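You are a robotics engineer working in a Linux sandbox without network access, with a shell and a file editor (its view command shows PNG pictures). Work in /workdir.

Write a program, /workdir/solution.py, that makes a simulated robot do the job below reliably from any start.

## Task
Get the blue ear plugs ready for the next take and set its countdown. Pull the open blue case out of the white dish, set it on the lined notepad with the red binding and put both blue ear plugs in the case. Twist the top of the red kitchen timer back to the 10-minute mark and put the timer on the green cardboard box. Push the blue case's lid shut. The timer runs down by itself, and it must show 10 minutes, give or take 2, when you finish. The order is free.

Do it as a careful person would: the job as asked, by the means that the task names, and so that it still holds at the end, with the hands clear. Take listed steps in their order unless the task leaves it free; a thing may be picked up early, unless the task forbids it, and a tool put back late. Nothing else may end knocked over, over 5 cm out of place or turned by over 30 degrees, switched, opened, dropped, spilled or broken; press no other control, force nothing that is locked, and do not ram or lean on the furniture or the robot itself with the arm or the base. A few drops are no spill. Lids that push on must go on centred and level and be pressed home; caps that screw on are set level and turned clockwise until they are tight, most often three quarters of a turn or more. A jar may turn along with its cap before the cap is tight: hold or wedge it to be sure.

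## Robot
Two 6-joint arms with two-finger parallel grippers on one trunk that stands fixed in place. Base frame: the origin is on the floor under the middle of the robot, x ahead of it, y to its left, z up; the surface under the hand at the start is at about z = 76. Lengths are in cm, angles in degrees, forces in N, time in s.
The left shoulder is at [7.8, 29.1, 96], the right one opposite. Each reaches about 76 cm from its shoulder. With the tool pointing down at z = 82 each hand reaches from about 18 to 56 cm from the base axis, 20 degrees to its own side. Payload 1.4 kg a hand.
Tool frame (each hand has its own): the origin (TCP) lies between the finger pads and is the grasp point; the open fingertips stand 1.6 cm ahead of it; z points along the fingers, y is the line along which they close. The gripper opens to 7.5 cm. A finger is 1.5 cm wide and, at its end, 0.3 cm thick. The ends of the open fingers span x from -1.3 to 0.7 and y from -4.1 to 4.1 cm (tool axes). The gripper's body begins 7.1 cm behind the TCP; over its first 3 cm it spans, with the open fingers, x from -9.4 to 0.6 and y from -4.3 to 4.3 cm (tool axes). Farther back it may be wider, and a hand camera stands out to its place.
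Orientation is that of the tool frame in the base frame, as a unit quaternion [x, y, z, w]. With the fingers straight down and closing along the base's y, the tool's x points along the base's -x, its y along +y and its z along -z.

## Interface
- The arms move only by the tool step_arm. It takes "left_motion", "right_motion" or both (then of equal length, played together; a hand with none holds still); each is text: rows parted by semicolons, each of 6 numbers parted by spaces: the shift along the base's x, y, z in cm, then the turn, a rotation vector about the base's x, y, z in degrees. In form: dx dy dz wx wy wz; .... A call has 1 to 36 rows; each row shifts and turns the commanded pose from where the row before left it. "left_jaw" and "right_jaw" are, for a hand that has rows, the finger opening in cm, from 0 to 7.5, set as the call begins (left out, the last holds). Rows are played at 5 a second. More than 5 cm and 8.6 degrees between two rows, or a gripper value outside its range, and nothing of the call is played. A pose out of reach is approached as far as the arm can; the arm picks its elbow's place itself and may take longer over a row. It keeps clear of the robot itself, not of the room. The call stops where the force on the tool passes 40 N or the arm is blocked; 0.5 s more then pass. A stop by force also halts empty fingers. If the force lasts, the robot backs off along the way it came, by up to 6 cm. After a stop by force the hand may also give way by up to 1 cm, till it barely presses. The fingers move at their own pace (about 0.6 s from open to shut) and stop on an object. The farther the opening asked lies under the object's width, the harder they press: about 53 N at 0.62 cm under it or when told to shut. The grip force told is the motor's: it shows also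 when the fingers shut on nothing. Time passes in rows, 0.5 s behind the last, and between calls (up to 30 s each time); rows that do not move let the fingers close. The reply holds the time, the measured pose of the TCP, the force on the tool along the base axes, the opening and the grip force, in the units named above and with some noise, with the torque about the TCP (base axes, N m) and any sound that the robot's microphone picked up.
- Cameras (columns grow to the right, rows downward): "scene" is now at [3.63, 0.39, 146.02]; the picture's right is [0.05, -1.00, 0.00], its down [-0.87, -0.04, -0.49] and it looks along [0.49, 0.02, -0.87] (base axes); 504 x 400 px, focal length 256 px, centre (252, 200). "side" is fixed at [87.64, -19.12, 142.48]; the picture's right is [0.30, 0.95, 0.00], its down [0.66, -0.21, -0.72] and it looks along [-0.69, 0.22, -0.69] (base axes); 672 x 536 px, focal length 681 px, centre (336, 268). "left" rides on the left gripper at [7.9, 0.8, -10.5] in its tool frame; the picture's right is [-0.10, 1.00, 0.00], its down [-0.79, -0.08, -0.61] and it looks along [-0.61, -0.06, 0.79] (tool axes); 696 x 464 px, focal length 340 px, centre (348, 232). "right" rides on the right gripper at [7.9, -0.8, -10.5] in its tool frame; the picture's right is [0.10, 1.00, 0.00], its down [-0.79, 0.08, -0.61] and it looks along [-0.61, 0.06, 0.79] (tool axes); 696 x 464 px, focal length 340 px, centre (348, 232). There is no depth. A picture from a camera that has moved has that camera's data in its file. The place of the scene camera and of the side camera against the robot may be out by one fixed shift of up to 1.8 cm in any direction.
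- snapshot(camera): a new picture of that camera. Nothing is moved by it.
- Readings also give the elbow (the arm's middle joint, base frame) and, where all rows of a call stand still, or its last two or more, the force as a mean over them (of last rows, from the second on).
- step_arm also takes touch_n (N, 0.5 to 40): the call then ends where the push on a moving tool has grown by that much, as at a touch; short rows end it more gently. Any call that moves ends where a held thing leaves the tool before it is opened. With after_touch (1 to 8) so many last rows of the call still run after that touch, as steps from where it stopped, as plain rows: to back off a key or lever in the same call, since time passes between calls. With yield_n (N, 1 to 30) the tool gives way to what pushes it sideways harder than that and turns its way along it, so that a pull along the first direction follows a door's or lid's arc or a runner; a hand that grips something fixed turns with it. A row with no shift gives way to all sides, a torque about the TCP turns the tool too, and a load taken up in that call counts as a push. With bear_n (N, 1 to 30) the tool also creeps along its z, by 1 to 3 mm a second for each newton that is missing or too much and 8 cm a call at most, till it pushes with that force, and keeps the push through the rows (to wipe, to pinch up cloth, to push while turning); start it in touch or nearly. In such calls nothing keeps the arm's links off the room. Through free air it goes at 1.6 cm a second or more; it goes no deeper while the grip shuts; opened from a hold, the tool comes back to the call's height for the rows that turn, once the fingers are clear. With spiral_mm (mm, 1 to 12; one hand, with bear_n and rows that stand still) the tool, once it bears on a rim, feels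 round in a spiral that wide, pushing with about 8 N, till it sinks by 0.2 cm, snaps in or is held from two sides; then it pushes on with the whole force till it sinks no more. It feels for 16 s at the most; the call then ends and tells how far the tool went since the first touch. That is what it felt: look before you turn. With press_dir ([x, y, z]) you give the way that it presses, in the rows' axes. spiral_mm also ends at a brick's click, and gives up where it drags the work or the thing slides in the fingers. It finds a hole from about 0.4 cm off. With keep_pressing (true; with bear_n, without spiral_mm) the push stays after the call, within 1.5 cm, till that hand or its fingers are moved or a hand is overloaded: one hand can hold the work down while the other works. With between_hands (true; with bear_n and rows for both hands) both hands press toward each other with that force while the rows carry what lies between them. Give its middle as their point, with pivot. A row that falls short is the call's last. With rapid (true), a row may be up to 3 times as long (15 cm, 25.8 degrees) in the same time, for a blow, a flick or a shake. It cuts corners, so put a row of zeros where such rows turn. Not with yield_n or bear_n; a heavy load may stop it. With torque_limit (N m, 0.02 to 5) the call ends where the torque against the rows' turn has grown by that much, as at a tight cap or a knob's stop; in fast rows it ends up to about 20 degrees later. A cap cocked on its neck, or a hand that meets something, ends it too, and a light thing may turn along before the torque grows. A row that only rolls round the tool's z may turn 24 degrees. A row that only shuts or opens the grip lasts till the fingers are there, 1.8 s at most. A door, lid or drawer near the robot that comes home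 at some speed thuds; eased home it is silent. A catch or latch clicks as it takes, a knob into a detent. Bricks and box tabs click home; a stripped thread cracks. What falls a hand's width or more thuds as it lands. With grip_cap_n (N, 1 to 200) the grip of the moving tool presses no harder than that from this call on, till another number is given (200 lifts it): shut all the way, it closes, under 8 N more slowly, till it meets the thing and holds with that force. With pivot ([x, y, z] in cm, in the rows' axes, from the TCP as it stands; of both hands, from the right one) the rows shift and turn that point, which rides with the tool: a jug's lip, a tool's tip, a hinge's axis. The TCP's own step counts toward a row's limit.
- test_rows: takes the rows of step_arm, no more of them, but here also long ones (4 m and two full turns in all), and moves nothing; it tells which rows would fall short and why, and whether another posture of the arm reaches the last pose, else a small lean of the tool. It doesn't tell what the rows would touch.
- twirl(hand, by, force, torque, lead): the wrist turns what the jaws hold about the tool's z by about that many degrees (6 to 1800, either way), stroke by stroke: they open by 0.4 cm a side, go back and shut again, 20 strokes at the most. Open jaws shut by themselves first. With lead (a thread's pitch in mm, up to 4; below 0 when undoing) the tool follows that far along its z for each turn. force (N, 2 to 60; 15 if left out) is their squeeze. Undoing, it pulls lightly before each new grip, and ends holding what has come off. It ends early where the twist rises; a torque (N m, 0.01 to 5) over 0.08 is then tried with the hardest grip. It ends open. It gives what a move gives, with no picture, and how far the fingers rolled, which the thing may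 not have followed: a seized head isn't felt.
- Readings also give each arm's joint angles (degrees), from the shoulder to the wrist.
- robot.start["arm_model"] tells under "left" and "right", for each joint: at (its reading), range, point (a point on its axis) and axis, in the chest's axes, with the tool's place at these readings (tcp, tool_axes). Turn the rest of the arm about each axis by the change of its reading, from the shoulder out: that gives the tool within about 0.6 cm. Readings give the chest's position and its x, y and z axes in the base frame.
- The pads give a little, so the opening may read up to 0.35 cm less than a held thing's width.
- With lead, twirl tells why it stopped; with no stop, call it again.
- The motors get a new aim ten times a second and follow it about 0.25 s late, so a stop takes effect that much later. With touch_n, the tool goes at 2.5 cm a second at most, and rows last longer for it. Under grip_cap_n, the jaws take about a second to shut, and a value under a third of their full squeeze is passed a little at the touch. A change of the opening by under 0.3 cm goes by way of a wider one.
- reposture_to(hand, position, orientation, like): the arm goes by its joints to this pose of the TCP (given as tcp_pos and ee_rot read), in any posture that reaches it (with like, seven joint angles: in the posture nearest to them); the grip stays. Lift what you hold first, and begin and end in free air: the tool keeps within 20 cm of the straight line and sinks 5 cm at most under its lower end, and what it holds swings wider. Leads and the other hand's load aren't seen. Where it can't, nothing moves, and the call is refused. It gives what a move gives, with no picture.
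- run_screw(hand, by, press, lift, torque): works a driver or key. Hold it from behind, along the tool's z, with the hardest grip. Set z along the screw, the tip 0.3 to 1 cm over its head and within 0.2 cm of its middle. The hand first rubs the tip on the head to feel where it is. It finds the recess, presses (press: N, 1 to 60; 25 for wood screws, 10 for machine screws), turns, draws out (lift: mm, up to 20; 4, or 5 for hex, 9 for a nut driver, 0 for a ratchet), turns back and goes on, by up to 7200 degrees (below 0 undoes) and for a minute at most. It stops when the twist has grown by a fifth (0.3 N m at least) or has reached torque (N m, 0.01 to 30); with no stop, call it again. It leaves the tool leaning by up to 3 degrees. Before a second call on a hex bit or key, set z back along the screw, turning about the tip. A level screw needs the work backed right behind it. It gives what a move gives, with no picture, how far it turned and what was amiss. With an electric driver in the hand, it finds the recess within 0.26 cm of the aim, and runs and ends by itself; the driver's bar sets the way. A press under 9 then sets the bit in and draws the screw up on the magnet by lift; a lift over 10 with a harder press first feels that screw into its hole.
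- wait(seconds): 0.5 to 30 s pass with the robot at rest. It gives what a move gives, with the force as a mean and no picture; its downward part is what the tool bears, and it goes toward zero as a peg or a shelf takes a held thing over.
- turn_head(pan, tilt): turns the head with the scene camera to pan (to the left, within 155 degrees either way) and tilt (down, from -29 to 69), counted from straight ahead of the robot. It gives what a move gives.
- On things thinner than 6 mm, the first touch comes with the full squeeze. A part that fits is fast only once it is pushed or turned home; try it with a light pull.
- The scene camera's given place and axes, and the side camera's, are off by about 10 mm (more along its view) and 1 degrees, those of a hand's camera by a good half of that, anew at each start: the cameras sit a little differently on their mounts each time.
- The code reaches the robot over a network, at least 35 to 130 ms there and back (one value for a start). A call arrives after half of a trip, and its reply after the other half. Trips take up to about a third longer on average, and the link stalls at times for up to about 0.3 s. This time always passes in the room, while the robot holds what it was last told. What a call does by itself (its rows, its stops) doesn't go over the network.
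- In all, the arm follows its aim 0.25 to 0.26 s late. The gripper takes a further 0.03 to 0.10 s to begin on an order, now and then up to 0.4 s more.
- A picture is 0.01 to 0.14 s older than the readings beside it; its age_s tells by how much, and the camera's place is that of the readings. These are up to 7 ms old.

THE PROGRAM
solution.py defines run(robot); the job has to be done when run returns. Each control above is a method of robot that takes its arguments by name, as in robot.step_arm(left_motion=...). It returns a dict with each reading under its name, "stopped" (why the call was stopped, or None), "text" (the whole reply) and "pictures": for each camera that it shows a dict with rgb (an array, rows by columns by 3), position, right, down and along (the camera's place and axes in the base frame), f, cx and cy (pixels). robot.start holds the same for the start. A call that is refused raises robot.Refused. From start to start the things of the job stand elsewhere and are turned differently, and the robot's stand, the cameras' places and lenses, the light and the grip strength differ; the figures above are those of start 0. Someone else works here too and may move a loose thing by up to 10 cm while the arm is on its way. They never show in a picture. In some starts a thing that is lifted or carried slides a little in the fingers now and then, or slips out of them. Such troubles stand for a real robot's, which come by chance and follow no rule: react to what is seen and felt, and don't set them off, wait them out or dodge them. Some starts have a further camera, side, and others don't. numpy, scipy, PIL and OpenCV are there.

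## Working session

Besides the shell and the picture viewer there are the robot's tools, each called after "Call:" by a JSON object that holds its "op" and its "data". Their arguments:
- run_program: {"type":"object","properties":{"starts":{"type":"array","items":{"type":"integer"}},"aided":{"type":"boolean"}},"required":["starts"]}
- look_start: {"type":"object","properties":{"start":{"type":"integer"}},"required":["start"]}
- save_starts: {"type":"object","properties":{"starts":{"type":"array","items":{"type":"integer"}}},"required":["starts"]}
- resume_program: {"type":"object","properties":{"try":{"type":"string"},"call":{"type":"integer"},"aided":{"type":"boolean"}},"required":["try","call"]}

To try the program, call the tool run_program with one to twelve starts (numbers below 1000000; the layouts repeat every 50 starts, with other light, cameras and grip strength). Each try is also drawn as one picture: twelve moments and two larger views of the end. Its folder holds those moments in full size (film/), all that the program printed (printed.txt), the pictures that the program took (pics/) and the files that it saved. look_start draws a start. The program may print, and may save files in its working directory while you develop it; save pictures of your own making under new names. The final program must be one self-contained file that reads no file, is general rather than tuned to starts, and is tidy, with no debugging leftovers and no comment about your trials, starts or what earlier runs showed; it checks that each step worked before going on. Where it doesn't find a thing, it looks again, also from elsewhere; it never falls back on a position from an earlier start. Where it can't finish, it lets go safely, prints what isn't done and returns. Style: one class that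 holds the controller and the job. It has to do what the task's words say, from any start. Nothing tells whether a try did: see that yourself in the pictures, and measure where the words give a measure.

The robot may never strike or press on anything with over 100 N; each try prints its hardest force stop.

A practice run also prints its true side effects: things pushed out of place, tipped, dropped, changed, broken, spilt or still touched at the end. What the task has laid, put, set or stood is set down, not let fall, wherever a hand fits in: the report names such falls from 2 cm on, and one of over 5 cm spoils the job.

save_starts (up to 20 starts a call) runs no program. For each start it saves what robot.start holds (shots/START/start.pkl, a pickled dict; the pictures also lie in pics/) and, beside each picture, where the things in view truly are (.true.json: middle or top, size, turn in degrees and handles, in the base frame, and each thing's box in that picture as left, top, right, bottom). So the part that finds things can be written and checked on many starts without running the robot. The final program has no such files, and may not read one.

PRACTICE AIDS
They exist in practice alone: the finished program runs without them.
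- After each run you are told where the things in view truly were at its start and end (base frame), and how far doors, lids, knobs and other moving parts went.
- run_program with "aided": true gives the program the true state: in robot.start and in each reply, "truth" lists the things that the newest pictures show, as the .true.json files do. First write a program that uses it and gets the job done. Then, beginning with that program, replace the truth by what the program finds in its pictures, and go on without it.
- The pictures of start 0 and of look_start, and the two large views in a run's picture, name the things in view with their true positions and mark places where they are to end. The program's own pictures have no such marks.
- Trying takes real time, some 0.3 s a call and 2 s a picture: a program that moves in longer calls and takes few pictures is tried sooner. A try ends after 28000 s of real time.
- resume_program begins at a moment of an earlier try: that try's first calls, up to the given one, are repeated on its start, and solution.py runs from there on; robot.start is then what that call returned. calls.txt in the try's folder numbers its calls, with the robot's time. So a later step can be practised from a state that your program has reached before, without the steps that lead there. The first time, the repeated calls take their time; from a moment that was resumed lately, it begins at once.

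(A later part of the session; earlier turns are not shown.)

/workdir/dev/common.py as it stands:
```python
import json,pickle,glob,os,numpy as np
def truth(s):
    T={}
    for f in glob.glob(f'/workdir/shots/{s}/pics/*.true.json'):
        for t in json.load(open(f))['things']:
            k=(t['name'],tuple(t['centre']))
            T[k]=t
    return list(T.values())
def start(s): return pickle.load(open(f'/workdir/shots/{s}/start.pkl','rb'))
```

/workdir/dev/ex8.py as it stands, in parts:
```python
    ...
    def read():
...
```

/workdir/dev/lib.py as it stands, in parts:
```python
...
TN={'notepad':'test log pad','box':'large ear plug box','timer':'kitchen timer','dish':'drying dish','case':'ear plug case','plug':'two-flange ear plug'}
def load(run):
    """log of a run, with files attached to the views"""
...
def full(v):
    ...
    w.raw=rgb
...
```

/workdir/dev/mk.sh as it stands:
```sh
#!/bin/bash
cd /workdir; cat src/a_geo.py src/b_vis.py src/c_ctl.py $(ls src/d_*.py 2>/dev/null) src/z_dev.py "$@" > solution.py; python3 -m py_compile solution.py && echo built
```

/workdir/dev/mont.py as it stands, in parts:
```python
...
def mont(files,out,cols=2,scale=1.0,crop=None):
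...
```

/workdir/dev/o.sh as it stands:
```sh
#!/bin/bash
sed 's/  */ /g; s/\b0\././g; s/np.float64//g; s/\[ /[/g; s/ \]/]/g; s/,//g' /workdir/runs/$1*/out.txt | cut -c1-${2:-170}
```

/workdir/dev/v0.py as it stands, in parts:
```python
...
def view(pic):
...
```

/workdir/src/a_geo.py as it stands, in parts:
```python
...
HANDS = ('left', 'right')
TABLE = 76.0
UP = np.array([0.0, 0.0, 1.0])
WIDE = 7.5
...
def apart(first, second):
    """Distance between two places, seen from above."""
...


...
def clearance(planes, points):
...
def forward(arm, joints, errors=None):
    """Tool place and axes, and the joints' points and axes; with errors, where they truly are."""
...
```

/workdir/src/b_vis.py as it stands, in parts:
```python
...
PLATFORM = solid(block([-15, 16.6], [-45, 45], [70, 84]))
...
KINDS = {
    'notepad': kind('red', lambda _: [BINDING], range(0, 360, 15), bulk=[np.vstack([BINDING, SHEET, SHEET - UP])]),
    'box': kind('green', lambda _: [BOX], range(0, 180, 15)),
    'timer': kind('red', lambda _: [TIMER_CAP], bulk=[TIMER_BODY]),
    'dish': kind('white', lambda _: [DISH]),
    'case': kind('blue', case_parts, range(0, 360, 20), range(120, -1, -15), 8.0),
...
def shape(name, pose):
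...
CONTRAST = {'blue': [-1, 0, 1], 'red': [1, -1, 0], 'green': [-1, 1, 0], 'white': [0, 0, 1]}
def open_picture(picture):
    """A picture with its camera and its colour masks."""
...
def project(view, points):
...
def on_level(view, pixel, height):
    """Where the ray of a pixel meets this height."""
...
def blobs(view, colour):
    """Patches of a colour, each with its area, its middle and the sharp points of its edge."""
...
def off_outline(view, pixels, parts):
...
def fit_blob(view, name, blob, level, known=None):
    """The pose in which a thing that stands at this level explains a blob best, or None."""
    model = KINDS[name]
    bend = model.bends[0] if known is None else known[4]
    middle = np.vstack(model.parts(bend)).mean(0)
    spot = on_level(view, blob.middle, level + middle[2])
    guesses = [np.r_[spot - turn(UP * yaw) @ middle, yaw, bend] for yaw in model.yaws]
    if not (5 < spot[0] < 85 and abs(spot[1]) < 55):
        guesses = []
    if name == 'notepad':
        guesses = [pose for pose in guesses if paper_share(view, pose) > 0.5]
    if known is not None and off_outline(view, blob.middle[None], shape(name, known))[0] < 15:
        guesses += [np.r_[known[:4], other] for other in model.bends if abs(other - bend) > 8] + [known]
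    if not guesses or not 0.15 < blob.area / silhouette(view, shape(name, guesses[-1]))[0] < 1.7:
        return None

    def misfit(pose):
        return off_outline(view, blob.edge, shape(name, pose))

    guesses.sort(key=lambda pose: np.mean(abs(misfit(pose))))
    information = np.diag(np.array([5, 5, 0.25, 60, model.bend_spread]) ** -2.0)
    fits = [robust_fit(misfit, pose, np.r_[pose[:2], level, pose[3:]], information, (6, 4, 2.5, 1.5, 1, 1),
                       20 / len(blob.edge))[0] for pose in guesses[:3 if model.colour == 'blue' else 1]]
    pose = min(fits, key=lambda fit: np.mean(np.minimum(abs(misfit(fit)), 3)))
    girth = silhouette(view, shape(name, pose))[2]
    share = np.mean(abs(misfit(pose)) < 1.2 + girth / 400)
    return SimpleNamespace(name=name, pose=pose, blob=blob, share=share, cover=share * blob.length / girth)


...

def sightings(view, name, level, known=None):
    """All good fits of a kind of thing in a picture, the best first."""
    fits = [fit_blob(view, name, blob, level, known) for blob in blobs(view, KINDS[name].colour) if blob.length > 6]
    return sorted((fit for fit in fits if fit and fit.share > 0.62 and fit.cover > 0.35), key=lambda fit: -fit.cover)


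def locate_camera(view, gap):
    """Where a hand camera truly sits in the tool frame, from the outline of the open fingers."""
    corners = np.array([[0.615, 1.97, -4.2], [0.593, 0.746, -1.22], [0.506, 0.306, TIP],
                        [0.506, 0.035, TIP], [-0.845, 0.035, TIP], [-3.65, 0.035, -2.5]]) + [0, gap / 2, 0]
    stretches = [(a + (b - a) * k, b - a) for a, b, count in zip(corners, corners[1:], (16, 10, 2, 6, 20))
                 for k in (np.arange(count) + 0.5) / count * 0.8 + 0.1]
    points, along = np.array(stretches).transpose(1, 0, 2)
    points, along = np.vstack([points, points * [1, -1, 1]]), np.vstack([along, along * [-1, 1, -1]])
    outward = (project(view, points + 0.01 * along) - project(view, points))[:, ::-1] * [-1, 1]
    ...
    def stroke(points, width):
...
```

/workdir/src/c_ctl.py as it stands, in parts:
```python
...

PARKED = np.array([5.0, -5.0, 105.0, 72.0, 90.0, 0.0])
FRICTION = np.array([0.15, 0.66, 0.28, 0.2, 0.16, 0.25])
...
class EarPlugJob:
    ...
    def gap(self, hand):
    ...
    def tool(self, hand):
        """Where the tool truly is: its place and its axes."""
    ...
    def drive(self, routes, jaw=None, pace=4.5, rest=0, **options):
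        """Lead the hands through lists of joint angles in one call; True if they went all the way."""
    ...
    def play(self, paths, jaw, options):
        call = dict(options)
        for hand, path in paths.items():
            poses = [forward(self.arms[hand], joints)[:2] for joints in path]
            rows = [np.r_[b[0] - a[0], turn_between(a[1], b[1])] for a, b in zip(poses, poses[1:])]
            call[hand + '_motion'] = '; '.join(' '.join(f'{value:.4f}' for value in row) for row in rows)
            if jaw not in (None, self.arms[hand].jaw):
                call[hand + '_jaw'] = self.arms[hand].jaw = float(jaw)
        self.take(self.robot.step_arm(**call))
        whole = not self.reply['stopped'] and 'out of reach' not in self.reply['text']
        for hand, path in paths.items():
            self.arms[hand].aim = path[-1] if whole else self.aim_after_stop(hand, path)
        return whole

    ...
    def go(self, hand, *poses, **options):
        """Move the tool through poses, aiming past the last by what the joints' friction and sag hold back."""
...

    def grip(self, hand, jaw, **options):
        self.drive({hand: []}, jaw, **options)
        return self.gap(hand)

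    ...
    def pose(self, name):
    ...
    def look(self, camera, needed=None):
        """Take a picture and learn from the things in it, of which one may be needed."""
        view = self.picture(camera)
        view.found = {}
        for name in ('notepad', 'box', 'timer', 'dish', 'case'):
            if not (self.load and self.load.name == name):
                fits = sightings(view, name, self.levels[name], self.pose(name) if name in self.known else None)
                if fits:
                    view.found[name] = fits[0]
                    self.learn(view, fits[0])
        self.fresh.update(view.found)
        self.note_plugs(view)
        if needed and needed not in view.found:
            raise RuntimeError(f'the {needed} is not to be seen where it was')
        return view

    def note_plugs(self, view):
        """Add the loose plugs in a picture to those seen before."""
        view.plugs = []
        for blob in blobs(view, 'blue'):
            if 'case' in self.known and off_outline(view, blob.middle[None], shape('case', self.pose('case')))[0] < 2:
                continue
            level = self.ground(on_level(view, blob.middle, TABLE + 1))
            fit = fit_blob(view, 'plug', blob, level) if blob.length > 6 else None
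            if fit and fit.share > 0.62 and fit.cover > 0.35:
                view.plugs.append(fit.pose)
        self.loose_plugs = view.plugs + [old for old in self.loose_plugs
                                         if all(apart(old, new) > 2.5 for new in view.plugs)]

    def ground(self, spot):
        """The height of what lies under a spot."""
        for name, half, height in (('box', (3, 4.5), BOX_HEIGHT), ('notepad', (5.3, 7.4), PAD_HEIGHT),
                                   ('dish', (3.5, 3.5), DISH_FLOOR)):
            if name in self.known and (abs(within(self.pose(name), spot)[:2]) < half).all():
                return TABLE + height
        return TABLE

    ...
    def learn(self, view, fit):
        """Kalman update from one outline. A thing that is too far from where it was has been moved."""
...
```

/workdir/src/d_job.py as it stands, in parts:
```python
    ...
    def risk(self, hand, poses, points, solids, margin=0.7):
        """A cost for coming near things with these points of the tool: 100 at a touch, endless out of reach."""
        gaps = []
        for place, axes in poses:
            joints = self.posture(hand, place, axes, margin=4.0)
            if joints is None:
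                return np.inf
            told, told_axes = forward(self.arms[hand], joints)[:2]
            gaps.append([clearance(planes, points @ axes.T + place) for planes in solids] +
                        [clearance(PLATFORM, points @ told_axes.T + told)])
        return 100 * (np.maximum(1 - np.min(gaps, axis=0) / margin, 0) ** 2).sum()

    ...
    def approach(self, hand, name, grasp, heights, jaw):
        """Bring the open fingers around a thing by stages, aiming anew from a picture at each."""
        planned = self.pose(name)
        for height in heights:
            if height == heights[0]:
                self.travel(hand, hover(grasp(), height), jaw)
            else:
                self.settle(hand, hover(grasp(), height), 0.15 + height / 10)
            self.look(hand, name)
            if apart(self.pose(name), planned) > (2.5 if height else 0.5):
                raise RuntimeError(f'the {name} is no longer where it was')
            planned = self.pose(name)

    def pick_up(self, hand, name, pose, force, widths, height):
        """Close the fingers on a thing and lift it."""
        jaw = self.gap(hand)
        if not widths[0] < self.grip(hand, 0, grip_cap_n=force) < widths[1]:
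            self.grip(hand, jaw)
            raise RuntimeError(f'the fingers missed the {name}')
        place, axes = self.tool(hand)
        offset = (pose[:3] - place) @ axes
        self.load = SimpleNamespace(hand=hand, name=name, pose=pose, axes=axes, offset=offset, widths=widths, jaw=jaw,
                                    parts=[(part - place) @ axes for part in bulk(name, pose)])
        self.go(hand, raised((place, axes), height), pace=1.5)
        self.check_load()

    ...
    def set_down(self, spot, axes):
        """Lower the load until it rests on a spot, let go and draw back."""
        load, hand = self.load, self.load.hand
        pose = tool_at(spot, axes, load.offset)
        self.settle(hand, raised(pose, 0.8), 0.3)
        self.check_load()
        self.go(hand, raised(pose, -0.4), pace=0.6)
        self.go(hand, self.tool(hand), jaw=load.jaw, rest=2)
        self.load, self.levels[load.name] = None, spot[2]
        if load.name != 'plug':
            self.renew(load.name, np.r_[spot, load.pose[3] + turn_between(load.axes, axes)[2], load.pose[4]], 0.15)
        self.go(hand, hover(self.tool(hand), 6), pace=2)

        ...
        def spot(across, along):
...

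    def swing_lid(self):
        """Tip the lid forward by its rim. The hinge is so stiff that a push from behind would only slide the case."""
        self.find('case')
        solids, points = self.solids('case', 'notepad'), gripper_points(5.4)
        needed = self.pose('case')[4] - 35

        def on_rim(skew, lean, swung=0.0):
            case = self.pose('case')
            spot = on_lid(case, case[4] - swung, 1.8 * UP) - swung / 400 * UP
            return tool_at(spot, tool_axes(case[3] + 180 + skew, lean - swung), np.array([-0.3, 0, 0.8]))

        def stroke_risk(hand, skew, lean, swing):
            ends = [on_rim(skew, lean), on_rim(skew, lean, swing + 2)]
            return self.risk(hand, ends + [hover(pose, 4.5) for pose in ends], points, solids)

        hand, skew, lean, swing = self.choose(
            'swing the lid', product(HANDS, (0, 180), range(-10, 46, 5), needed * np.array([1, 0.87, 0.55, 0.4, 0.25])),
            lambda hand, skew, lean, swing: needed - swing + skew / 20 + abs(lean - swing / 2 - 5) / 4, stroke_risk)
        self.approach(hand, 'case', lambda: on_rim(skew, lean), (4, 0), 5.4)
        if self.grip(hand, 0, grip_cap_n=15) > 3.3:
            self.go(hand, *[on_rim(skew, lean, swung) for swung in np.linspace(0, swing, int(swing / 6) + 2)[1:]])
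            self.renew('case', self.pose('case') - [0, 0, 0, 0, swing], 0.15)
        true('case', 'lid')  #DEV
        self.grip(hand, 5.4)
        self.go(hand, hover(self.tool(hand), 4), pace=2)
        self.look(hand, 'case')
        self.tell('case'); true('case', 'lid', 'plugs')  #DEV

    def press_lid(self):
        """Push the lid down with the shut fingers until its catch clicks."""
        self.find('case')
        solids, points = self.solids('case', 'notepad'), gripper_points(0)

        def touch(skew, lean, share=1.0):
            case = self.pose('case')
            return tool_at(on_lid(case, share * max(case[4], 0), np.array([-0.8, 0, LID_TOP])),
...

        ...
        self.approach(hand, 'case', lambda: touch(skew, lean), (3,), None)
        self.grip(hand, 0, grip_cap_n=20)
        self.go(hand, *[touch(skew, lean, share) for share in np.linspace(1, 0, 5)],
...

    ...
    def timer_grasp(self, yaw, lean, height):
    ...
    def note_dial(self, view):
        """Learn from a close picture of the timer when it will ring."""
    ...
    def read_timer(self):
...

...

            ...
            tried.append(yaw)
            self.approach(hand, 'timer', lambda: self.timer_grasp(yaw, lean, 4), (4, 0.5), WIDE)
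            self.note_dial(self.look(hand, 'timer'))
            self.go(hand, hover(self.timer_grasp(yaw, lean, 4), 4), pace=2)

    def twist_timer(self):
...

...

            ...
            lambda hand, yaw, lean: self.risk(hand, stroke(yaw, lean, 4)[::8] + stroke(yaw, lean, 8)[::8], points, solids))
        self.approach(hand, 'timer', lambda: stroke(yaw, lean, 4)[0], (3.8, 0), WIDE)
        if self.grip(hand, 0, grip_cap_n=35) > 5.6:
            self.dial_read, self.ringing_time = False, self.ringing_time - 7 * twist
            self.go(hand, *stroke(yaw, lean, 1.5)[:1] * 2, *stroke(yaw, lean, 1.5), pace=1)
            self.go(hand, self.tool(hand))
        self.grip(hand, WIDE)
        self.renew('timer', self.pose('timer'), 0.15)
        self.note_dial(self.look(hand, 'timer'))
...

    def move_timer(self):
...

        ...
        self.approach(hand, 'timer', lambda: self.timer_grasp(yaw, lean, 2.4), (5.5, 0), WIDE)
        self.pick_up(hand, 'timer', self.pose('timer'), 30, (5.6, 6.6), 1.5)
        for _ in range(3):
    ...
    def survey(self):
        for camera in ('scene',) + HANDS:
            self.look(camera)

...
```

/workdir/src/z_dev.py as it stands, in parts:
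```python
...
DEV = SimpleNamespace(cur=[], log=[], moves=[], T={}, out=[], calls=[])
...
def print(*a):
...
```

Call:
{"op": "run_program", "data": {"starts": [0], "aided": true}}

```text
start 0: the program ran to its end; ended at 156 s after 123 calls; force stops 0; side effects: none; picture: runs/015_start0/film.png
truly, at the start (base frame, cm): ear plug case middle [55.0, 9.0, 77.6], turned -90.0 degrees; test log pad middle [39.7, 21.2, 76.3], turned 83.0 degrees; two-flange ear plug middle [29.5, 0.4, 76.6], turned 156.0 degrees; two-flange ear plug middle [23.7, -9.5, 76.6], turned 108.0 degrees; dial middle [41.0, -15.0, 80.8], turned to 104.2 degrees (shut 0.0, open 355.0); kitchen timer middle [41.0, -15.0, 77.7], turned -90.0 degrees; large ear plug box middle [44.6, -25.0, 77.3], turned -10.0 degrees; ear plug case lid middle [51.7, 9.0, 80.1], turned to 120.0 degrees (shut 0.0, open 170.0); drying dish middle [55.0, 9.0, 77.2], turned -90.0 degrees; table tripod middle [55.1, -42.8, 94.2], turned -90.0 degrees; pocket camera middle [55.0, -45.1, 109.4], turned -112.0 degrees; camera swivel arm middle [55.6, -43.5, 114.3], turned to -0.0 degrees (shut -90.0, open 90.0); camera head middle [55.3, -44.6, 114.6], turned to -0.0 degrees (shut -45.0, open 45.0); mobile phone middle [50.3, -50.5, 108.4], turned -112.0 degrees
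truly, at the end (base frame, cm): ear plug case middle [39.3, 21.5, 77.5], turned -97.0 degrees; test log pad middle [39.7, 21.2, 76.3], turned 83.0 degrees; two-flange ear plug middle [39.4, 21.9, 77.4], turned 173.0 degrees; two-flange ear plug middle [23.7, -9.5, 76.6], turned 108.0 degrees; dial middle [44.4, -25.1, 83.4], turned to 60.9 degrees (shut 0.0, open 355.0); kitchen timer middle [44.4, -25.1, 80.3], turned -52.0 degrees; large ear plug box middle [44.6, -25.0, 77.3], turned -10.0 degrees; ear plug case lid middle [36.0, 21.9, 80.0], turned to 120.1 degrees (shut 0.0, open 170.0); table tripod middle [55.1, -42.8, 94.2], turned -90.0 degrees; camera cable middle [66.4, -38.1, 89.2]; right mouse button middle [69.8, -25.4, 78.5], slid to -0.0 (shut 0.0, open 0.1); mouse wheel middle [70.5, -26.6, 78.4], turned to -0.0 degrees (shut 0.0, open 360.0); left mouse button middle [71.6, -27.6, 78.5], slid to -0.0 (shut 0.0, open 0.1); computer mouse middle [72.4, -25.1, 77.7], turned -141.0 degrees; pocket camera middle [55.0, -45.1, 109.4], turned -112.0 degrees; mobile phone middle [50.3, -50.5, 108.4], turned -112.0 degrees
truly, parts that move: dial turns from 0 (shut) to 355 (open) degrees: 104.2 at the start, 60.9 to 104.2 on the way, 60.9 at the end; ear plug case lid turns from 0 (shut) to 170 (open) degrees: 120 at the start, 120 to 120.1 on the way, 120.1 at the end; camera swivel arm turns from -90 (shut) to 90 (open) degrees: -0 at the start, -0 to -0 on the way, -0 at the end; camera head turns from -45 (shut) to 45 (open) degrees: -0 at the start, -0 to -0 on the way, -0 at the end; ear plug case lid turns from 0 (shut) to 170 (open) degrees: 120 at the start, 120 to 120 on the way, 120 at the end; ear plug case lid turns from 0 (shut) to 170 (open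) degrees: 26 at the start, 26 to 26 on the way, 26 at the end; right mouse button slides from 0 (shut) to 1 (open) mm: -0 at the start, -0 to -0 on the way, -0 at the end; ear plug case lid turns from 0 (shut) to 170 (open) degrees: 120 at the start, 120 to 120 on the way, 120 at the end
Setback: the left hand was stopped: out of reach
Setback: the left hand was stopped: out of reach
Setback: the left hand was stopped: out of reach
Setback: the left hand was stopped: out of reach
Setback: the left hand was stopped: out of reach
Setback: the left hand was stopped: out of reach
Not done: the plugs are not both in the case, which is left open
```

```bash
cd /workdir && dev/o.sh 015 150 | grep -v 'settle' | sed 's/ e \[[^]]*\]//; s/array//g' | awk '/STEP pack_plug/{n++} n<3 || /STEP read/{p=1} n>=3 && !q{p=0} /STEP read/{q=1;p=1} p' | head -150; cd dev; python3 - <<'E'
from lib import *
L=load('015')
for i,c in enumerate(L['calls']):
    if 'out of reach' in c[2].get('text',''): print(i,c[2]['text'][:700]); break
E
```

```text
#2 t=2.6 l [29.72 28.05 99.7] y-5 l8 F [.4 .0 -.6] gap 7.51 .0 
#2 t=2.6 r [29.99 -27.96 99.39] y5 l8 F [3.1 .5 2.3] gap 7.51 .1 
 #5 look scene not(0) box(0) tim(0) cas(1) plugs [] .2s
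 #6 look left not(2) tim(1) plugs [([28.9 -.4])] .2s
 #7 look right box(1) tim(1) dis(0) cas(2) plugs [([28.9 .])] .4s
STEP move_case
 choose grasp the case ('left' -15 15) 10
 choose set the case down (0 0 0) 0
 choose get there (0 0) 0
#8 t=8.7 l [53.09 9.28 85.91] y-13 l15 F [-13.1 6.6 -1.9] gap 5.4 .1 
 #9 look left dis(6) cas(3) plugs [] .3s
#10 t=10.9 l [53.62 9.15 80.91] y-15 l15 F [1.8 -.7 1.4] gap 5.4 .1 
 #11 look left dis(1) cas(0) plugs [] .2s
#12 t=12.2 l [54.02 9.21 78.94] y-15 l15 F [-5.5 2.4 1.6] gap 5.4 .1 
 #13 look left dis(7) cas(1) plugs [] .2s
#14 t=14.6 l [54.01 9.17 78.58] y-15 l15 F [1.3 -.6 2.4] gap 3.71 16.5 
#15 t=15.8 l [53.95 9.13 81.02] y-15 l14 F [-6.6 3.6 -1.0] gap 3.74 .2 
 choose get there (1 0) 3
#16 t=19.0 l [38.63 21.46 80.9] y-29 l15 F [.8 -1.3 2.2] gap 3.69 15.7 
 #17 look left not(1) tim(2) plugs [] .3s
#18 t=20.4 l [38.36 21.51 79.21] y-30 l14 F [.5 -.7 1.7] gap 3.69 16.1 
#19 t=21.4 l [38.53 21.46 78.88] y-30 l15 F [-2.3 .8 8.3] gap 3.71 17.1 
#20 t=22.7 l [38.31 21.48 78.83] y-30 l14 F [-1.5 .2 .9] gap 5.4 .0 
#21 t=24.1 l [37.51 21.84 84.67] y-30 l14 F [-.3 .6 -3.2] gap 5.4 .0 
 #22 look left not(1) tim(1) dis(1) cas(1) plugs [] .3s
STEP pack_plug
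 choose look at a plug ('left' 0) 34
 choose get there (0 0) 0
#23 t=27.1 l [28.73 .24 86.43] y-53 l-0 F [-3.8 5.4 -.4] gap 7.51 .0 
 #24 look left plugs [([23.1 -9.5]) ([28.9 .7])] .2s
 plug [28.86 .69 76.02 155.79 -4.55]
 choose take a plug to the case ('left' 180 0 0) 1
 berth (0 0 0)
 choose get there (0 0) 0
#25 t=29.4 l [28.66 .75 82.01] y-24 l-0 F [-3.1 3.7 1.1] gap 4.81 .1 
 #26 look left dis(2) plugs [([23.2 -10.]) ([29.  .3])] .1s
 plug [28.99 .34 76.08 155.76 -4.06]
#27 t=30.9 l [28.72 .34 79.8] y-24 l0 F [.2 -.9 2.1] gap 2.7 .1 
 #28 look left dis(2) plugs [([23.1 -10.]) ([28.8 .3])] .2s
 plug [28.85 .3 76.06 155.61 -4.29]
#29 t=32.2 l [28.62 .34 77.87] y-24 l0 F [.4 .7 2.9] gap 2.66 .1 
 TRUE plugs [29.5 .4 76.6] 156.0 7 | plugs [23.7 -9.5 76.6] 108.0 7 
#31 t=34.2 l [28.58 .23 77.86] y-24 l0 F [-1.3 1.9 2.8] gap .85 6.7 
#32 t=35.5 l [28.53 .23 80.18] y-24 l-0 F [-1.2 2.3 -2.7] gap .85 6.4 
 middle [-.22 . 1.24]
 choose get there (0 0) 0
#34 t=38.1 l [38.59 21.88 83.63] y-15 l-1 F [-3.4 .7 -.7] gap .85 6.8 
 #35 look left not(1) cas(0) plugs [] .2s
#36 t=39.9 l [38.76 21.84 80.84] y-15 l-0 F [-1.8 .6 1.0] gap .85 7.0 
 #37 look left not(2) cas(0) plugs [] .2s
#38 t=41.1 l [38.89 21.82 80.21] y-15 l-0 F [4.9 -.3 .2] gap .85 6.8 
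#39 t=41.9 l [39. 21.77 79.75] y-15 l0 F [.5 .7 2.2] gap .85 6.1 
 RELEASE side .5 est [.11 .56 1.87] true [.06 .54 2.] yaw 177 tilt 19
 TRUE plugs [39.7 21.6 78.7] 162.0 19 | plugs [23.7 -9.5 76.6] 108.0 7 | case [39.5 21.1 77.5] -105.0 0 
#41 t=42.9 l [38.77 21.79 79.41] y-15 l-0 F [1.5 -.3 .4] gap 1.33 .1 
 TRUE plugs [39.7 21.5 77.4] 165.0 19 | plugs [23.7 -9.5 76.6] 108.0 7 | case [39.5 21.2 77.5] -105.0 0 
#42 t=44.5 l [38.72 21.8 84.3] y-15 l-0 F [-1.0 .4 -2.2] gap 1.33 .1 
 choose look into the case (0 0) 0
 choose get there (0 0) 0
#43 t=45.6 l [42.23 20.28 85.43] y-15 l0 F [-7.4 2.4 1.0] gap 5.35 .0 
 #44 look left cas(10) plugs [] .2s
 TRUE plugs [39.4 21.9 77.4] 173.0 19 | plugs [23.7 -9.5 76.6] 108.0 7 | case [39.3 21.5 77.5] -97.0 0 
STEP pack_plug
 choose look at a plug ('left' 0) 34
 choose get there (0 0) 0
#45 t=49.3 l [24.27 -7.96 86.46] y-63 l0 F [-1.9 3.6 -.3] gap 7.51 .1 {'left hand out of reach approached as far as the arm can': 'ro
PRINT Setback: the left hand was stopped: out of reach
#46 t=50.2 l [24.28 -8. 86.59] y-63 l0 F [-.8 1.3 .0] gap 7.51 .1 {'left hand out of reach approached as far as the arm can': 'row 1 
 #47 look scene dis(1) plugs [] .1s
STEP read_timer
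 choose look at the timer ('right' 0 25) 38
 choose get there (0 0) 0
#83 t=110.8 r [39.47 -15.28 85.44] y-0 l25 F [-3.2 -.9 1.8] gap 7.51 .1 
 #84 look right box(2) tim(4) dis(1) plugs [] .3s
#85 t=112.7 r [40.02 -15.13 81.84] y0 l25 F [-1.7 -1.4 2.3] gap 7.51 .1 
 #86 look right box(1) tim(3) dis(1) plugs [] .3s
 #87 look right box(0) tim(0) dis(0) plugs [] .3s
 dial {'mark': (181.0) 'past': (5.5) 'q': (.9656762949383147) 'tens': ([.5  1.52 .81 .5  .44 .28])}
 TRUE timer [41.0 -15.0 77.7] -90.0 0 | dial [41.0 -15.0 80.8] 92.9
#88 t=114.9 r [39.34 -15.19 85.39] y-0 l25 F [.5 -.3 -2.7] gap 7.51 .1 
STEP twist_timer
 choose twist the timer ('right' 0 0) 0
 choose get there (0 0) 0
#89 t=116.9 r [40.79 -15.21 85.29] y-15 l-0 F [-4.5 -.8 .3] gap 7.51 .0 
 #90 look right box(1) tim(6) dis(2) plugs [] .2s
#91 t=118.9 r [40.5 -15.34 81.61] y-15 l0 F [-2.5 -1.3 2.0] gap 7.51 .0 
 #92 look right box(0) tim(0) plugs [] .2s
#93 t=120.6 r [40.26 -15.39 81.11] y-15 l-0 F [-5.4 -2.1 .8] gap 6.12 31.4 
#94 t=124.0 r [39.99 -15.44 81.02] y14 l-1 F [-4.9 -2.7 10.0] gap 6.1 30.7 
#95 t=124.8 r [39.92 -15.45 81.18] y14 l-1 F [-2.1 -1.2 -.2] gap 6.1 30.8 
#96 t=125.8 r [39.95 -15.46 81.17] y14 l-1 F [-2.9 -1.4 -.1] gap 7.51 .1 
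 #97 look right box(2) tim(0) plugs [] .2s
 dial {'mark': (209.0) 'past': (5.25) 'q': (.8597415025123476) 'tens': ([.15 .78 .35 .36 .32 .25])}
 TRUE timer [40.6 -15.4 77.7] -62.0 0 | dial [40.6 -15.4 80.8] 91.4
#98 t=127.4 r [40.25 -15.44 85.16] y14 l-1 F [6.5 2.4 -1.3] gap 7.51 .0 
STEP twist_timer
 choose twist the timer ('right' 0 0) 0
 choose get there (0 0) 0
#99 t=129.0 r [40.16 -15.53 85.29] y-14 l-0 F [-1.0 -.4 -.9] gap 7.51 .0 
 #100 look right box(4) tim(5) dis(1) plugs [] .2s
#101 t=130.9 r [40.03 -15.64 81.57] y-14 l-0 F [-.3 .5 2.0] gap 7.51 .0 
 #102 look right box(1) tim(1) plugs [] .2s
#103 t=132.5 r [40.04 -15.62 81.64] y-14 l-0 F [3.4 1.6 1.4] gap 6.08 31.4 
#104 t=135.8 r [40. -15.5 81.51] y14 l-0 F [-7.4 -3.0 12.0] gap 6.08 32.0 
#105 t=136.7 r [39.99 -15.52 81.68] y14 l-0 F [-5.1 -2.0 1.5] gap 6.08 30.9 
#106 t=138.2 r [40.01 -15.54 81.7] y14 l-0 F [.2 .0 .0] gap 7.49 .1 
 #107 look right box(1) tim(0) plugs [] .3s
 dial {'mark': (209.0) 'past': (.41666666666666785) 'q': (.722873485191941) 'tens': ([.1  .56 .26 .28 .27 .18])}
 TRUE timer [40.6 -15.4 77.7] -61.0 0 | dial [40.6 -15.4 80.8] 62.3
#108 t=139.9 r [40.2 -15.53 85.57] y14 l-0 F [2.3 .2 -.8] gap 7.49 .1 
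STEP move_timer
 choose reach the box ('right' 10 10) 11
 choose grasp the timer (0) 1
 choose get there (0 0) 0
#109 t=141.4 r [43.47 -25.6 88.62] y10 l10 F [3.1 .2 -.5] gap 7.49 .1 
 #110 look right box(1) tim(3) dis(0) plugs [] .3s
 choose get there (0 0) 0
#111 t=143.6 r [39.2 -15.46 85.47] y0 l10 F [4.4 1.2 .3] gap 7.49 .0 
 #112 look right box(1) tim(1) dis(1) plugs [] .3s
#113 t=145.8 r [39.86 -15.53 79.81] y0 l10 F [3.6 2.8 .0] gap 7.49 .1 
 #114 look right box(3) tim(2) plugs [] .2s
#115 t=147.5 r [39.95 -15.51 79.8] y0 l10 F [-2.7 -.6 .7] gap 6.12 26.0 
#116 t=148.6 r [39.43 -15.72 80.56] y0 l9 F [1.7 .1 -4.7] gap 6.12 26.0 
 choose get there (3 0) 9
#117 t=150.9 r [43.8 -25.37 83.76] y10 l9 F [-5.0 -.2 -1.2] gap 6.12 26.0 
 #118 look right box(0) plugs [] .1s
#119 t=152.2 r [43.86 -25.27 83.07] y10 l9 F [.3 .2 -.3] gap 6.12 26.3 
#120 t=153.2 r [43.81 -25.3 82.38] y10 l9 F [-1.2 -.6 4.5] gap 6.12 26.1 
#121 t=154.5 r [43.84 -25.28 82.43] y10 l9 F [-.3 -.7 .2] gap 7.51 .1 
#122 t=155.9 r [43.36 -25.29 88.29] y10 l9 F [4.9 .8 -1.4] gap 7.51 .1 
 #123 look right tim(0) dis(1) plugs [] .2s
 dial {'mark': (220.0) 'past': (.25) 'q': (.8348819377979751) 'tens': ([.19 1.29 .29 .32 .43 .34])}
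 TRUE timer [44.4 -25.1 80.3] -52.0 0 | dial [44.4 -25.1 83.4] 60.9
PRINT Not done: the plugs are not both in the case which is left open
45 time: 49.3
left_tcp_pos: [24.3, -8.3, 86.47]
left_ee_rot: [0.507, 0.862, -0.001, 0.012]
left_force: [-1.9, 3.6, -0.3]
left_wrist_torque: [-0.04, 0.01, 0.04]
left_finger_gap: 7.51
left_grip_force: 0.1
left_joint angles: [64.4, 47.1, 0.0, 64.4, 67.3, 90.7, 3.5]
left_elbow: [15.19, 10.81, 114.01]
left hand out of reach, approached as far as the arm can: row 13 (row 13: the arm would meet the other arm; short by 2.3 cm and 4.0 degrees)
right_tcp_pos: [29.91, -27.95, 99.3]
right_ee_rot: [-0.041, 0.997, 0.002, 0.066]
right_force: [2.7, 0.9, 0.7]
right_wrist_torque: [-0.01, 0.04, -0.01]
right_finger_gap: 7.51
right_grip_force: 0.0
right_joint angles: [4.9, -4.4, 0.0, 104.9, 71.8, 90.1, 0.2]
right_e
```

```bash
cd /workdir/dev && python3 - <<'E'
from lib import *
L=load('015')
a=cv2.resize(cv2.imread(L['files'][5]),None,fx=1.4,fy=1.4,interpolation=cv2.INTER_CUBIC)[:464,:696]
ims=[a]+[cv2.imread(L['files'][n]) for n in (6,7,118)]
mont(ims,'m.png',2)
v=full(L['by'][5])
for b in blobs(v,'blue'): print(b.area,b.length,on_level(v,b.middle,76.6))
E
```

```text
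82.0 29 [54.03  8.81 76.6 ]
```

View /workdir/dev/m.png

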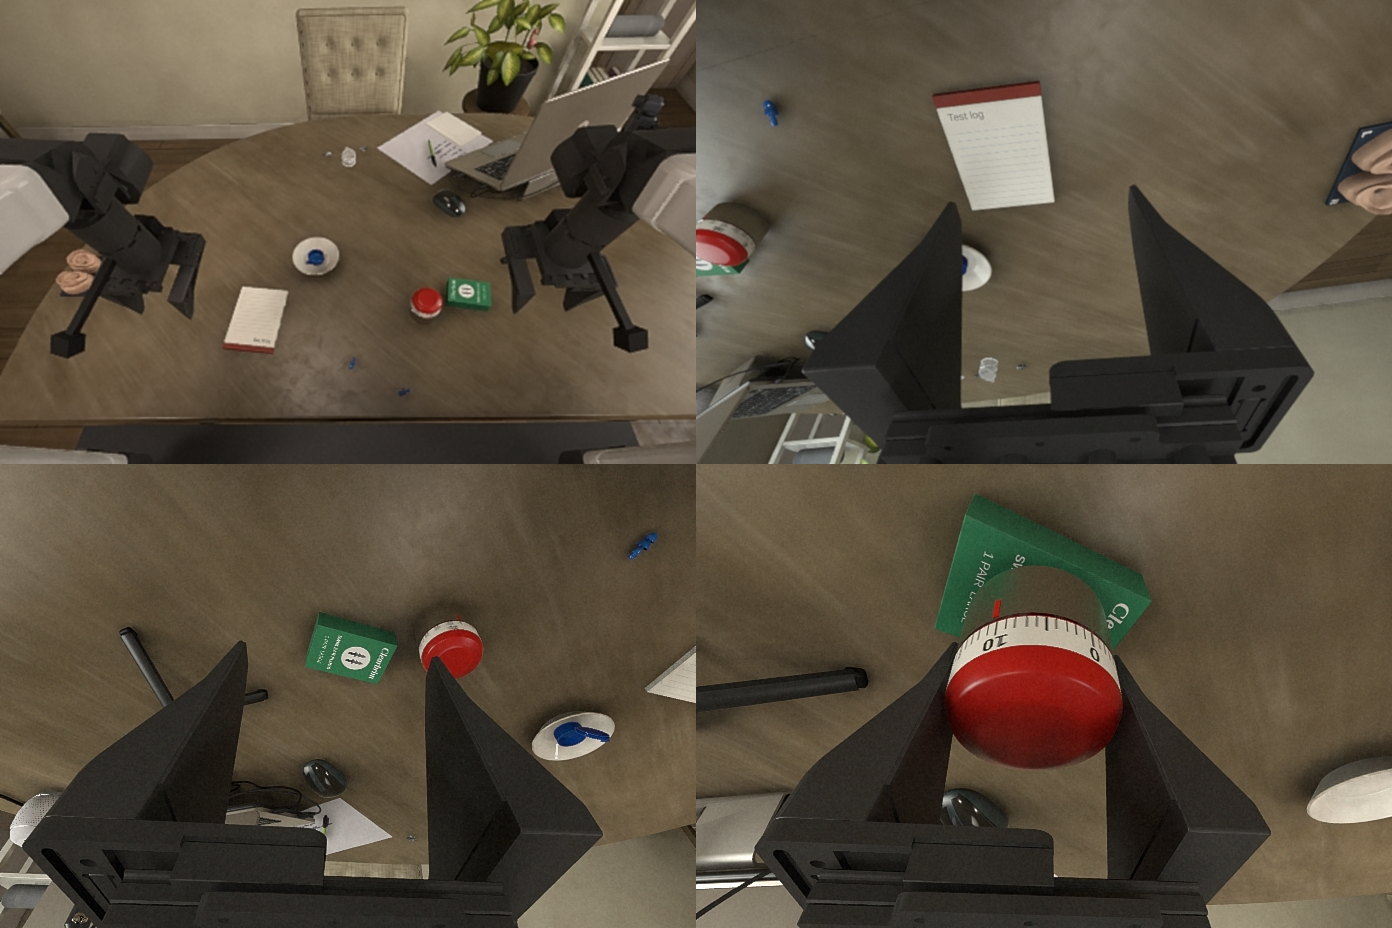

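```bash
cd /workdir/dev && cat > t_speck.py <<'E'
from lib import *
def specks(view):
    blue = view.rgb @ np.float32(CONTRAST['blue']) / (view.rgb.mean(2) + 20)
    peak = cv2.morphologyEx(cv2.GaussianBlur(blue, (0, 0), 0.8), cv2.MORPH_TOPHAT, np.ones((9, 9), np.uint8))
    pixels = np.argwhere((peak == cv2.dilate(peak, np.ones((11, 11), np.uint8))) & (peak > 0.08))[:, ::-1]
    out=[(peak[p[1],p[0]],on_level(view,p,76.6),blue[p[1],p[0]]) for p in pixels]
    return sorted([o for o in out if 14<o[1][0]<62 and abs(o[1][1])<40],key=lambda o:-o[0])
for s in range(40):
    d=start(s);T=truth(s);v=open_picture(d['pictures']['scene'])
    P=[t['centre'] for t in T if t['name']==TN['plug'] and t['centre'][0]<70];C=[t['centre'] for t in T if t['name']==TN['case'] and t['centre'][0]<70][0]
    o=[x for x in specks(v) if apart(x[1],C)>6]
    print(s,' '.join('%s%.2f/%.2f'%('*' if min(apart(x[1],p) for p in P)<4 else '',x[0],x[2]) for x in o[:5]))
E
OMP_NUM_THREADS=1 python3 t_speck.py
```

```text
0 *0.56/0.40 *0.46/0.26 0.24/0.15 0.19/-0.12 0.18/-0.23
1 *0.69/0.45 *0.66/0.46 0.25/0.17 0.23/0.10 0.21/-0.01
2 *0.69/0.68 *0.62/0.54 0.25/0.03 0.24/0.03 0.24/0.28
3 *0.47/0.30 *0.40/0.33 0.25/-0.48 0.22/0.03 0.19/0.01
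4 *0.73/0.62 *0.69/0.57 0.25/-0.01 0.21/-0.91 0.20/0.01
5 *0.66/0.55 *0.55/0.36 0.29/-0.24 0.21/-0.07 0.20/-0.04
6 *0.60/0.41 0.53/-0.42 *0.48/0.32 0.26/0.26 0.21/0.13
7 *0.77/0.66 *0.66/0.51 0.19/0.06 0.17/0.01 0.17/0.19
8 0.68/-0.51 *0.63/0.51 *0.51/0.33 0.24/0.06 0.22/0.12
9 *0.75/0.55 *0.53/0.36 0.22/-0.11 0.21/0.12 0.17/-0.09
10 *0.52/0.39 *0.42/0.24 0.21/-0.04 0.21/-0.02 0.19/-0.05
11 *0.76/0.68 *0.53/0.53 0.21/0.07 0.20/-0.02 0.20/0.01
12 *0.57/0.33 *0.50/0.27 0.42/-0.05 0.26/0.22 0.20/-0.05
13 *0.65/0.41 *0.54/0.33 0.26/-0.12 0.25/-0.12 0.23/-0.11
14 *0.47/0.41 *0.29/0.31 0.19/0.05 0.19/0.07 0.19/0.05
15 *0.74/0.67 *0.59/0.45 0.24/0.03 0.24/0.32 0.24/0.30
16 *0.70/0.56 *0.68/0.53 0.43/-0.03 0.22/-0.05 0.19/0.17
17 *0.62/0.53 *0.60/0.46 0.21/0.22 0.18/-0.05 0.17/-0.12
18 *0.62/0.43 *0.51/0.36 0.23/-0.01 0.18/-0.06 0.17/-0.03
19 *0.54/0.48 *0.50/0.42 0.22/0.27 0.19/0.00 0.19/0.03
20 *0.76/0.55 *0.71/0.64 0.22/-0.08 0.22/-0.09 0.21/-0.03
21 *0.50/0.51 *0.42/0.36 0.30/0.15 0.23/0.02 0.16/-0.03
22 *0.74/0.68 *0.62/0.62 0.23/0.04 0.22/0.07 0.20/-0.09
23 *0.56/0.35 *0.52/0.36 0.23/-0.02 0.22/-0.01 0.21/-0.05
24 *0.60/0.48 *0.47/0.41 0.23/0.04 0.21/0.23 0.17/-0.05
25 *0.44/0.43 *0.43/0.42 0.27/-0.03 0.23/0.01 0.23/-0.01
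26 *0.48/0.41 *0.40/0.24 0.22/-0.05 0.21/-0.03 0.21/-0.09
27 *0.37/0.22 *0.30/0.17 0.19/0.01 0.18/-0.05 0.15/-0.07
28 *0.42/0.32 *0.28/0.18 0.22/-0.03 0.19/-0.03 0.19/-0.02
29 *0.63/0.46 *0.60/0.45 0.37/-0.01 0.18/0.00 0.16/-0.01
30 *0.61/0.41 *0.53/0.37 0.23/0.19 0.20/-0.03 0.20/-0.03
31 *0.69/0.54 0.53/-0.03 *0.43/0.30 0.31/0.23 0.21/-0.02
32 *0.53/0.27 *0.39/0.36 0.24/0.19 0.23/0.22 0.23/0.09
33 *0.59/0.45 *0.51/0.41 0.22/-0.04 0.22/0.20 0.18/-0.04
34 *0.55/0.36 *0.50/0.29 0.25/-0.02 0.20/-0.02 0.19/-0.02
35 *0.63/0.45 *0.52/0.33 0.17/-0.03 0.17/-0.07 0.17/-0.02
36 *0.66/0.56 *0.62/0.54 0.20/0.04 0.19/0.03 0.18/0.02
37 *0.66/0.51 *0.40/0.24 0.35/-0.18 0.21/-0.10 0.20/-0.09
38 *0.58/0.55 *0.47/0.51 0.36/-0.03 0.19/-0.05 0.14/-0.00
39 *0.50/0.38 *0.45/0.32 0.27/0.17 0.22/-0.08 0.19/-0.06
```

```bash
cd /workdir && cat > dev/ed.py <<'E'
def ed(f,*pairs):
    p='/workdir/src/'+f; s=open(p).read()
    for a,b in zip(pairs[::2],pairs[1::2]):
        assert s.count(a)==1,(s.count(a),a)
        s=s.replace(a,b)
    open(p,'w').write(s)
def cut(f,a,b,new):
    p='/workdir/src/'+f; s=open(p).read(); i=s.index(a); j=s.index(b,i+1) if b else len(s)
    open(p,'w').write(s[:i]+new+s[j:])
E
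cd dev && python3 - <<'E'
from ed import *
ed('b_vis.py','''def locate_camera(''','''def blue_specks(view):
    """Places on the table that show as small blue dots, the clearest first."""
    blue = view.rgb @ np.float32(CONTRAST['blue']) / (view.rgb.mean(2) + 20)
    peak = cv2.morphologyEx(cv2.GaussianBlur(blue, (0, 0), 0.8), cv2.MORPH_TOPHAT, np.ones((9, 9), np.uint8))
    tops = (peak == cv2.dilate(peak, np.ones((11, 11), np.uint8))) & (peak > 0.26) & (blue > 0.12) & (view.hidden == 0)
    spots = [on_level(view, pixel[::-1], TABLE + 0.6) for pixel in np.argwhere(tops)[np.argsort(-peak[tops])]]
    return [spot - 0.6 * UP for spot in spots if 15 < spot[0] < 65 and abs(spot[1]) < 42]


def locate_camera(''')
cut('c_ctl.py','    def note_plugs','    def ground','''    def note_plugs(self, view):
        """Add the loose plugs in a picture to those seen before. The scene camera only hints at where they lie."""
        def loose(pixel):
            return 'case' not in self.known or off_outline(view, pixel[None], shape('case', self.pose('case')))[0] > 2

        view.plugs, hints = [], []
        if view.camera == 'scene':
            hints = [np.r_[spot, 0, 0] for spot in blue_specks(view) if loose(project(view, spot))]
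        else:
            fits = [fit_blob(view, 'plug', blob, self.ground(on_level(view, blob.middle, TABLE + 1)))
                    for blob in blobs(view, 'blue') if loose(blob.middle)]
            view.plugs = [fit.pose for fit in fits if fit]
        others, self.loose_plugs = self.loose_plugs + hints, list(view.plugs)
        for other in others:
            if all(apart(other, plug) > 2.5 for plug in self.loose_plugs):
                self.loose_plugs.append(other)

''')
ed('b_vis.py','''    if not (5 < spot[0] < 85 and abs(spot[1]) < 55):
        guesses = []
''','''    if blob.length < 7 or not (5 < spot[0] < 85 and abs(spot[1]) < 55):
        return None
''','''    return SimpleNamespace(name=name, pose=pose, blob=blob, share=share, cover=share * blob.length / girth)
''','''    fit = SimpleNamespace(name=name, pose=pose, blob=blob, cover=share * blob.length / girth)
    fit.share = share  #DEV
    return fit if share > 0.62 and fit.cover > 0.35 else None
''','''def sightings(view, name, level, known=None):
    """All good fits of a kind of thing in a picture, the best first."""
    fits = [fit_blob(view, name, blob, level, known) for blob in blobs(view, KINDS[name].colour) if blob.length > 6]
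    return sorted((fit for fit in fits if fit and fit.share > 0.62 and fit.cover > 0.35), key=lambda fit: -fit.cover)
''','''def sighting(view, name, level, known=None):
    """The best fit of a thing in a picture, or None."""
    fits = [fit_blob(view, name, blob, level, known) for blob in blobs(view, KINDS[name].colour)]
    return max(filter(None, fits), key=lambda fit: fit.cover, default=None)
''')
ed('c_ctl.py','''                fits = sightings(view, name, self.levels[name], self.pose(name) if name in self.known else None)
                if fits:
                    view.found[name] = fits[0]
                    self.learn(view, fits[0])
''','''                fit = sighting(view, name, self.levels[name], self.pose(name) if name in self.known else None)
                if fit:
                    view.found[name] = fit
                    self.learn(view, fit)
''','PARKED = np.array([5.0, -5.0, 105.0, 72.0, 90.0, 0.0])','PARKED = np.array([-33.0, -10.0, 105.0, 69.0, 90.0, -65.0])',
'''    def grip(self, hand, jaw, **options):
        self.drive({hand: []}, jaw, **options)
''','''    def grip(self, hand, jaw, force=200):
        """Work the fingers, with the arm aimed at where it is so that it doesn't creep on; gives their gap."""
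        self.go(hand, self.tool(hand))
        self.drive({hand: []}, jaw, grip_cap_n=force)
''','''                call[hand + '_jaw'] = self.arms[hand].jaw = float(jaw)
''','''                call[hand + '_jaw'] = self.arms[hand].jaw = float(jaw)
                call.setdefault('grip_cap_n', 200)
''')
ed('d_job.py','self.grip(hand, 0, grip_cap_n=force)','self.grip(hand, 0, force)','self.grip(hand, 0, grip_cap_n=15)','self.grip(hand, 0, 15)',
'self.grip(hand, 0, grip_cap_n=20)','self.grip(hand, 0)','self.grip(hand, 0, grip_cap_n=35)','self.grip(hand, 0, 35)',
"        self.go(hand, self.tool(hand), jaw=load.jaw, rest=2)\n","        self.grip(hand, load.jaw)\n",
"pace=1)\n            self.go(hand, self.tool(hand))\n","pace=1)\n",
"('scene',) + HANDS","HANDS + ('scene',)",
'''            self.look(hand, name)
''','''            view = self.look(hand, name)
''','''            planned = self.pose(name)

''','''            planned = self.pose(name)
        return view

''','''            self.approach(hand, 'timer', lambda: self.timer_grasp(yaw, lean, 4), (4, 0.5), WIDE)
            self.note_dial(self.look(hand, 'timer'))
''','''            self.note_dial(self.approach(hand, 'timer', lambda: self.timer_grasp(yaw, lean, 4), (4, 0.5), WIDE))
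''',"stroke(yaw, lean, 4)[0], (3.8, 0)","stroke(yaw, lean, 4.4)[0], (3.4, 0)",
"[clearance(PLATFORM, points @ told_axes.T + told)]","[clearance(PLATFORM, points @ told_axes.T + told), apart(told, other_hand) - 23]",
"        gaps = []\n","        gaps, other_hand = [], forward(self.arms[HANDS[hand == 'left']], PARKED)[0]\n",
"30, (5.6, 6.6), 1.5)","30, (5.6, 6.6), 2.0)","        jaw = self.gap(hand)\n","        jaw = self.arms[hand].jaw\n")
E
cat > /workdir/dev/sum.py <<'E'
import sys,glob,re,pickle,numpy as np
# sum.py first [last]: one line per try, plus notable lines
a=int(sys.argv[1]);b=int(sys.argv[2]) if len(sys.argv)>2 and sys.argv[2].isdigit() else 9999
pat=sys.argv[-1] if not sys.argv[-1].isdigit() else 'PRINT|Traceback|!'
for d in sorted(glob.glob('/workdir/runs/*_start*'),key=lambda d:(int(d.split('/')[-1].split('_')[0]),int(d.split('start')[-1]))):
    n=int(d.split('/')[-1].split('_')[0])
    if not a<=n<=b: continue
    try: L=open(d+'/out.txt').read().split('\n')
    except Exception: print(d,'no out'); continue
    steps=''.join({'move_case':'C','pack_plug':'P','swing_lid':'S','press_lid':'L','read_timer':'R','twist_timer':'T','move_timer':'M'}.get(l.split()[1],'?') for l in L if l.startswith('STEP'))
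    t=[l for l in L if re.match(r'#\d+ t=',l)][-1].split()[:2]
    print('==',d.split('/')[-1],steps,*t); last=''
    for l in L:
        m=re.match(r'\s*(#\d+)',l)
        if m: last=m[1]
        if re.search(pat,l): print('  ',last,re.sub(r'\s+',' ',l.replace('array','').replace('np.float64',''))[:170])
E
/workdir/dev/mk.sh
```

```text
built
```

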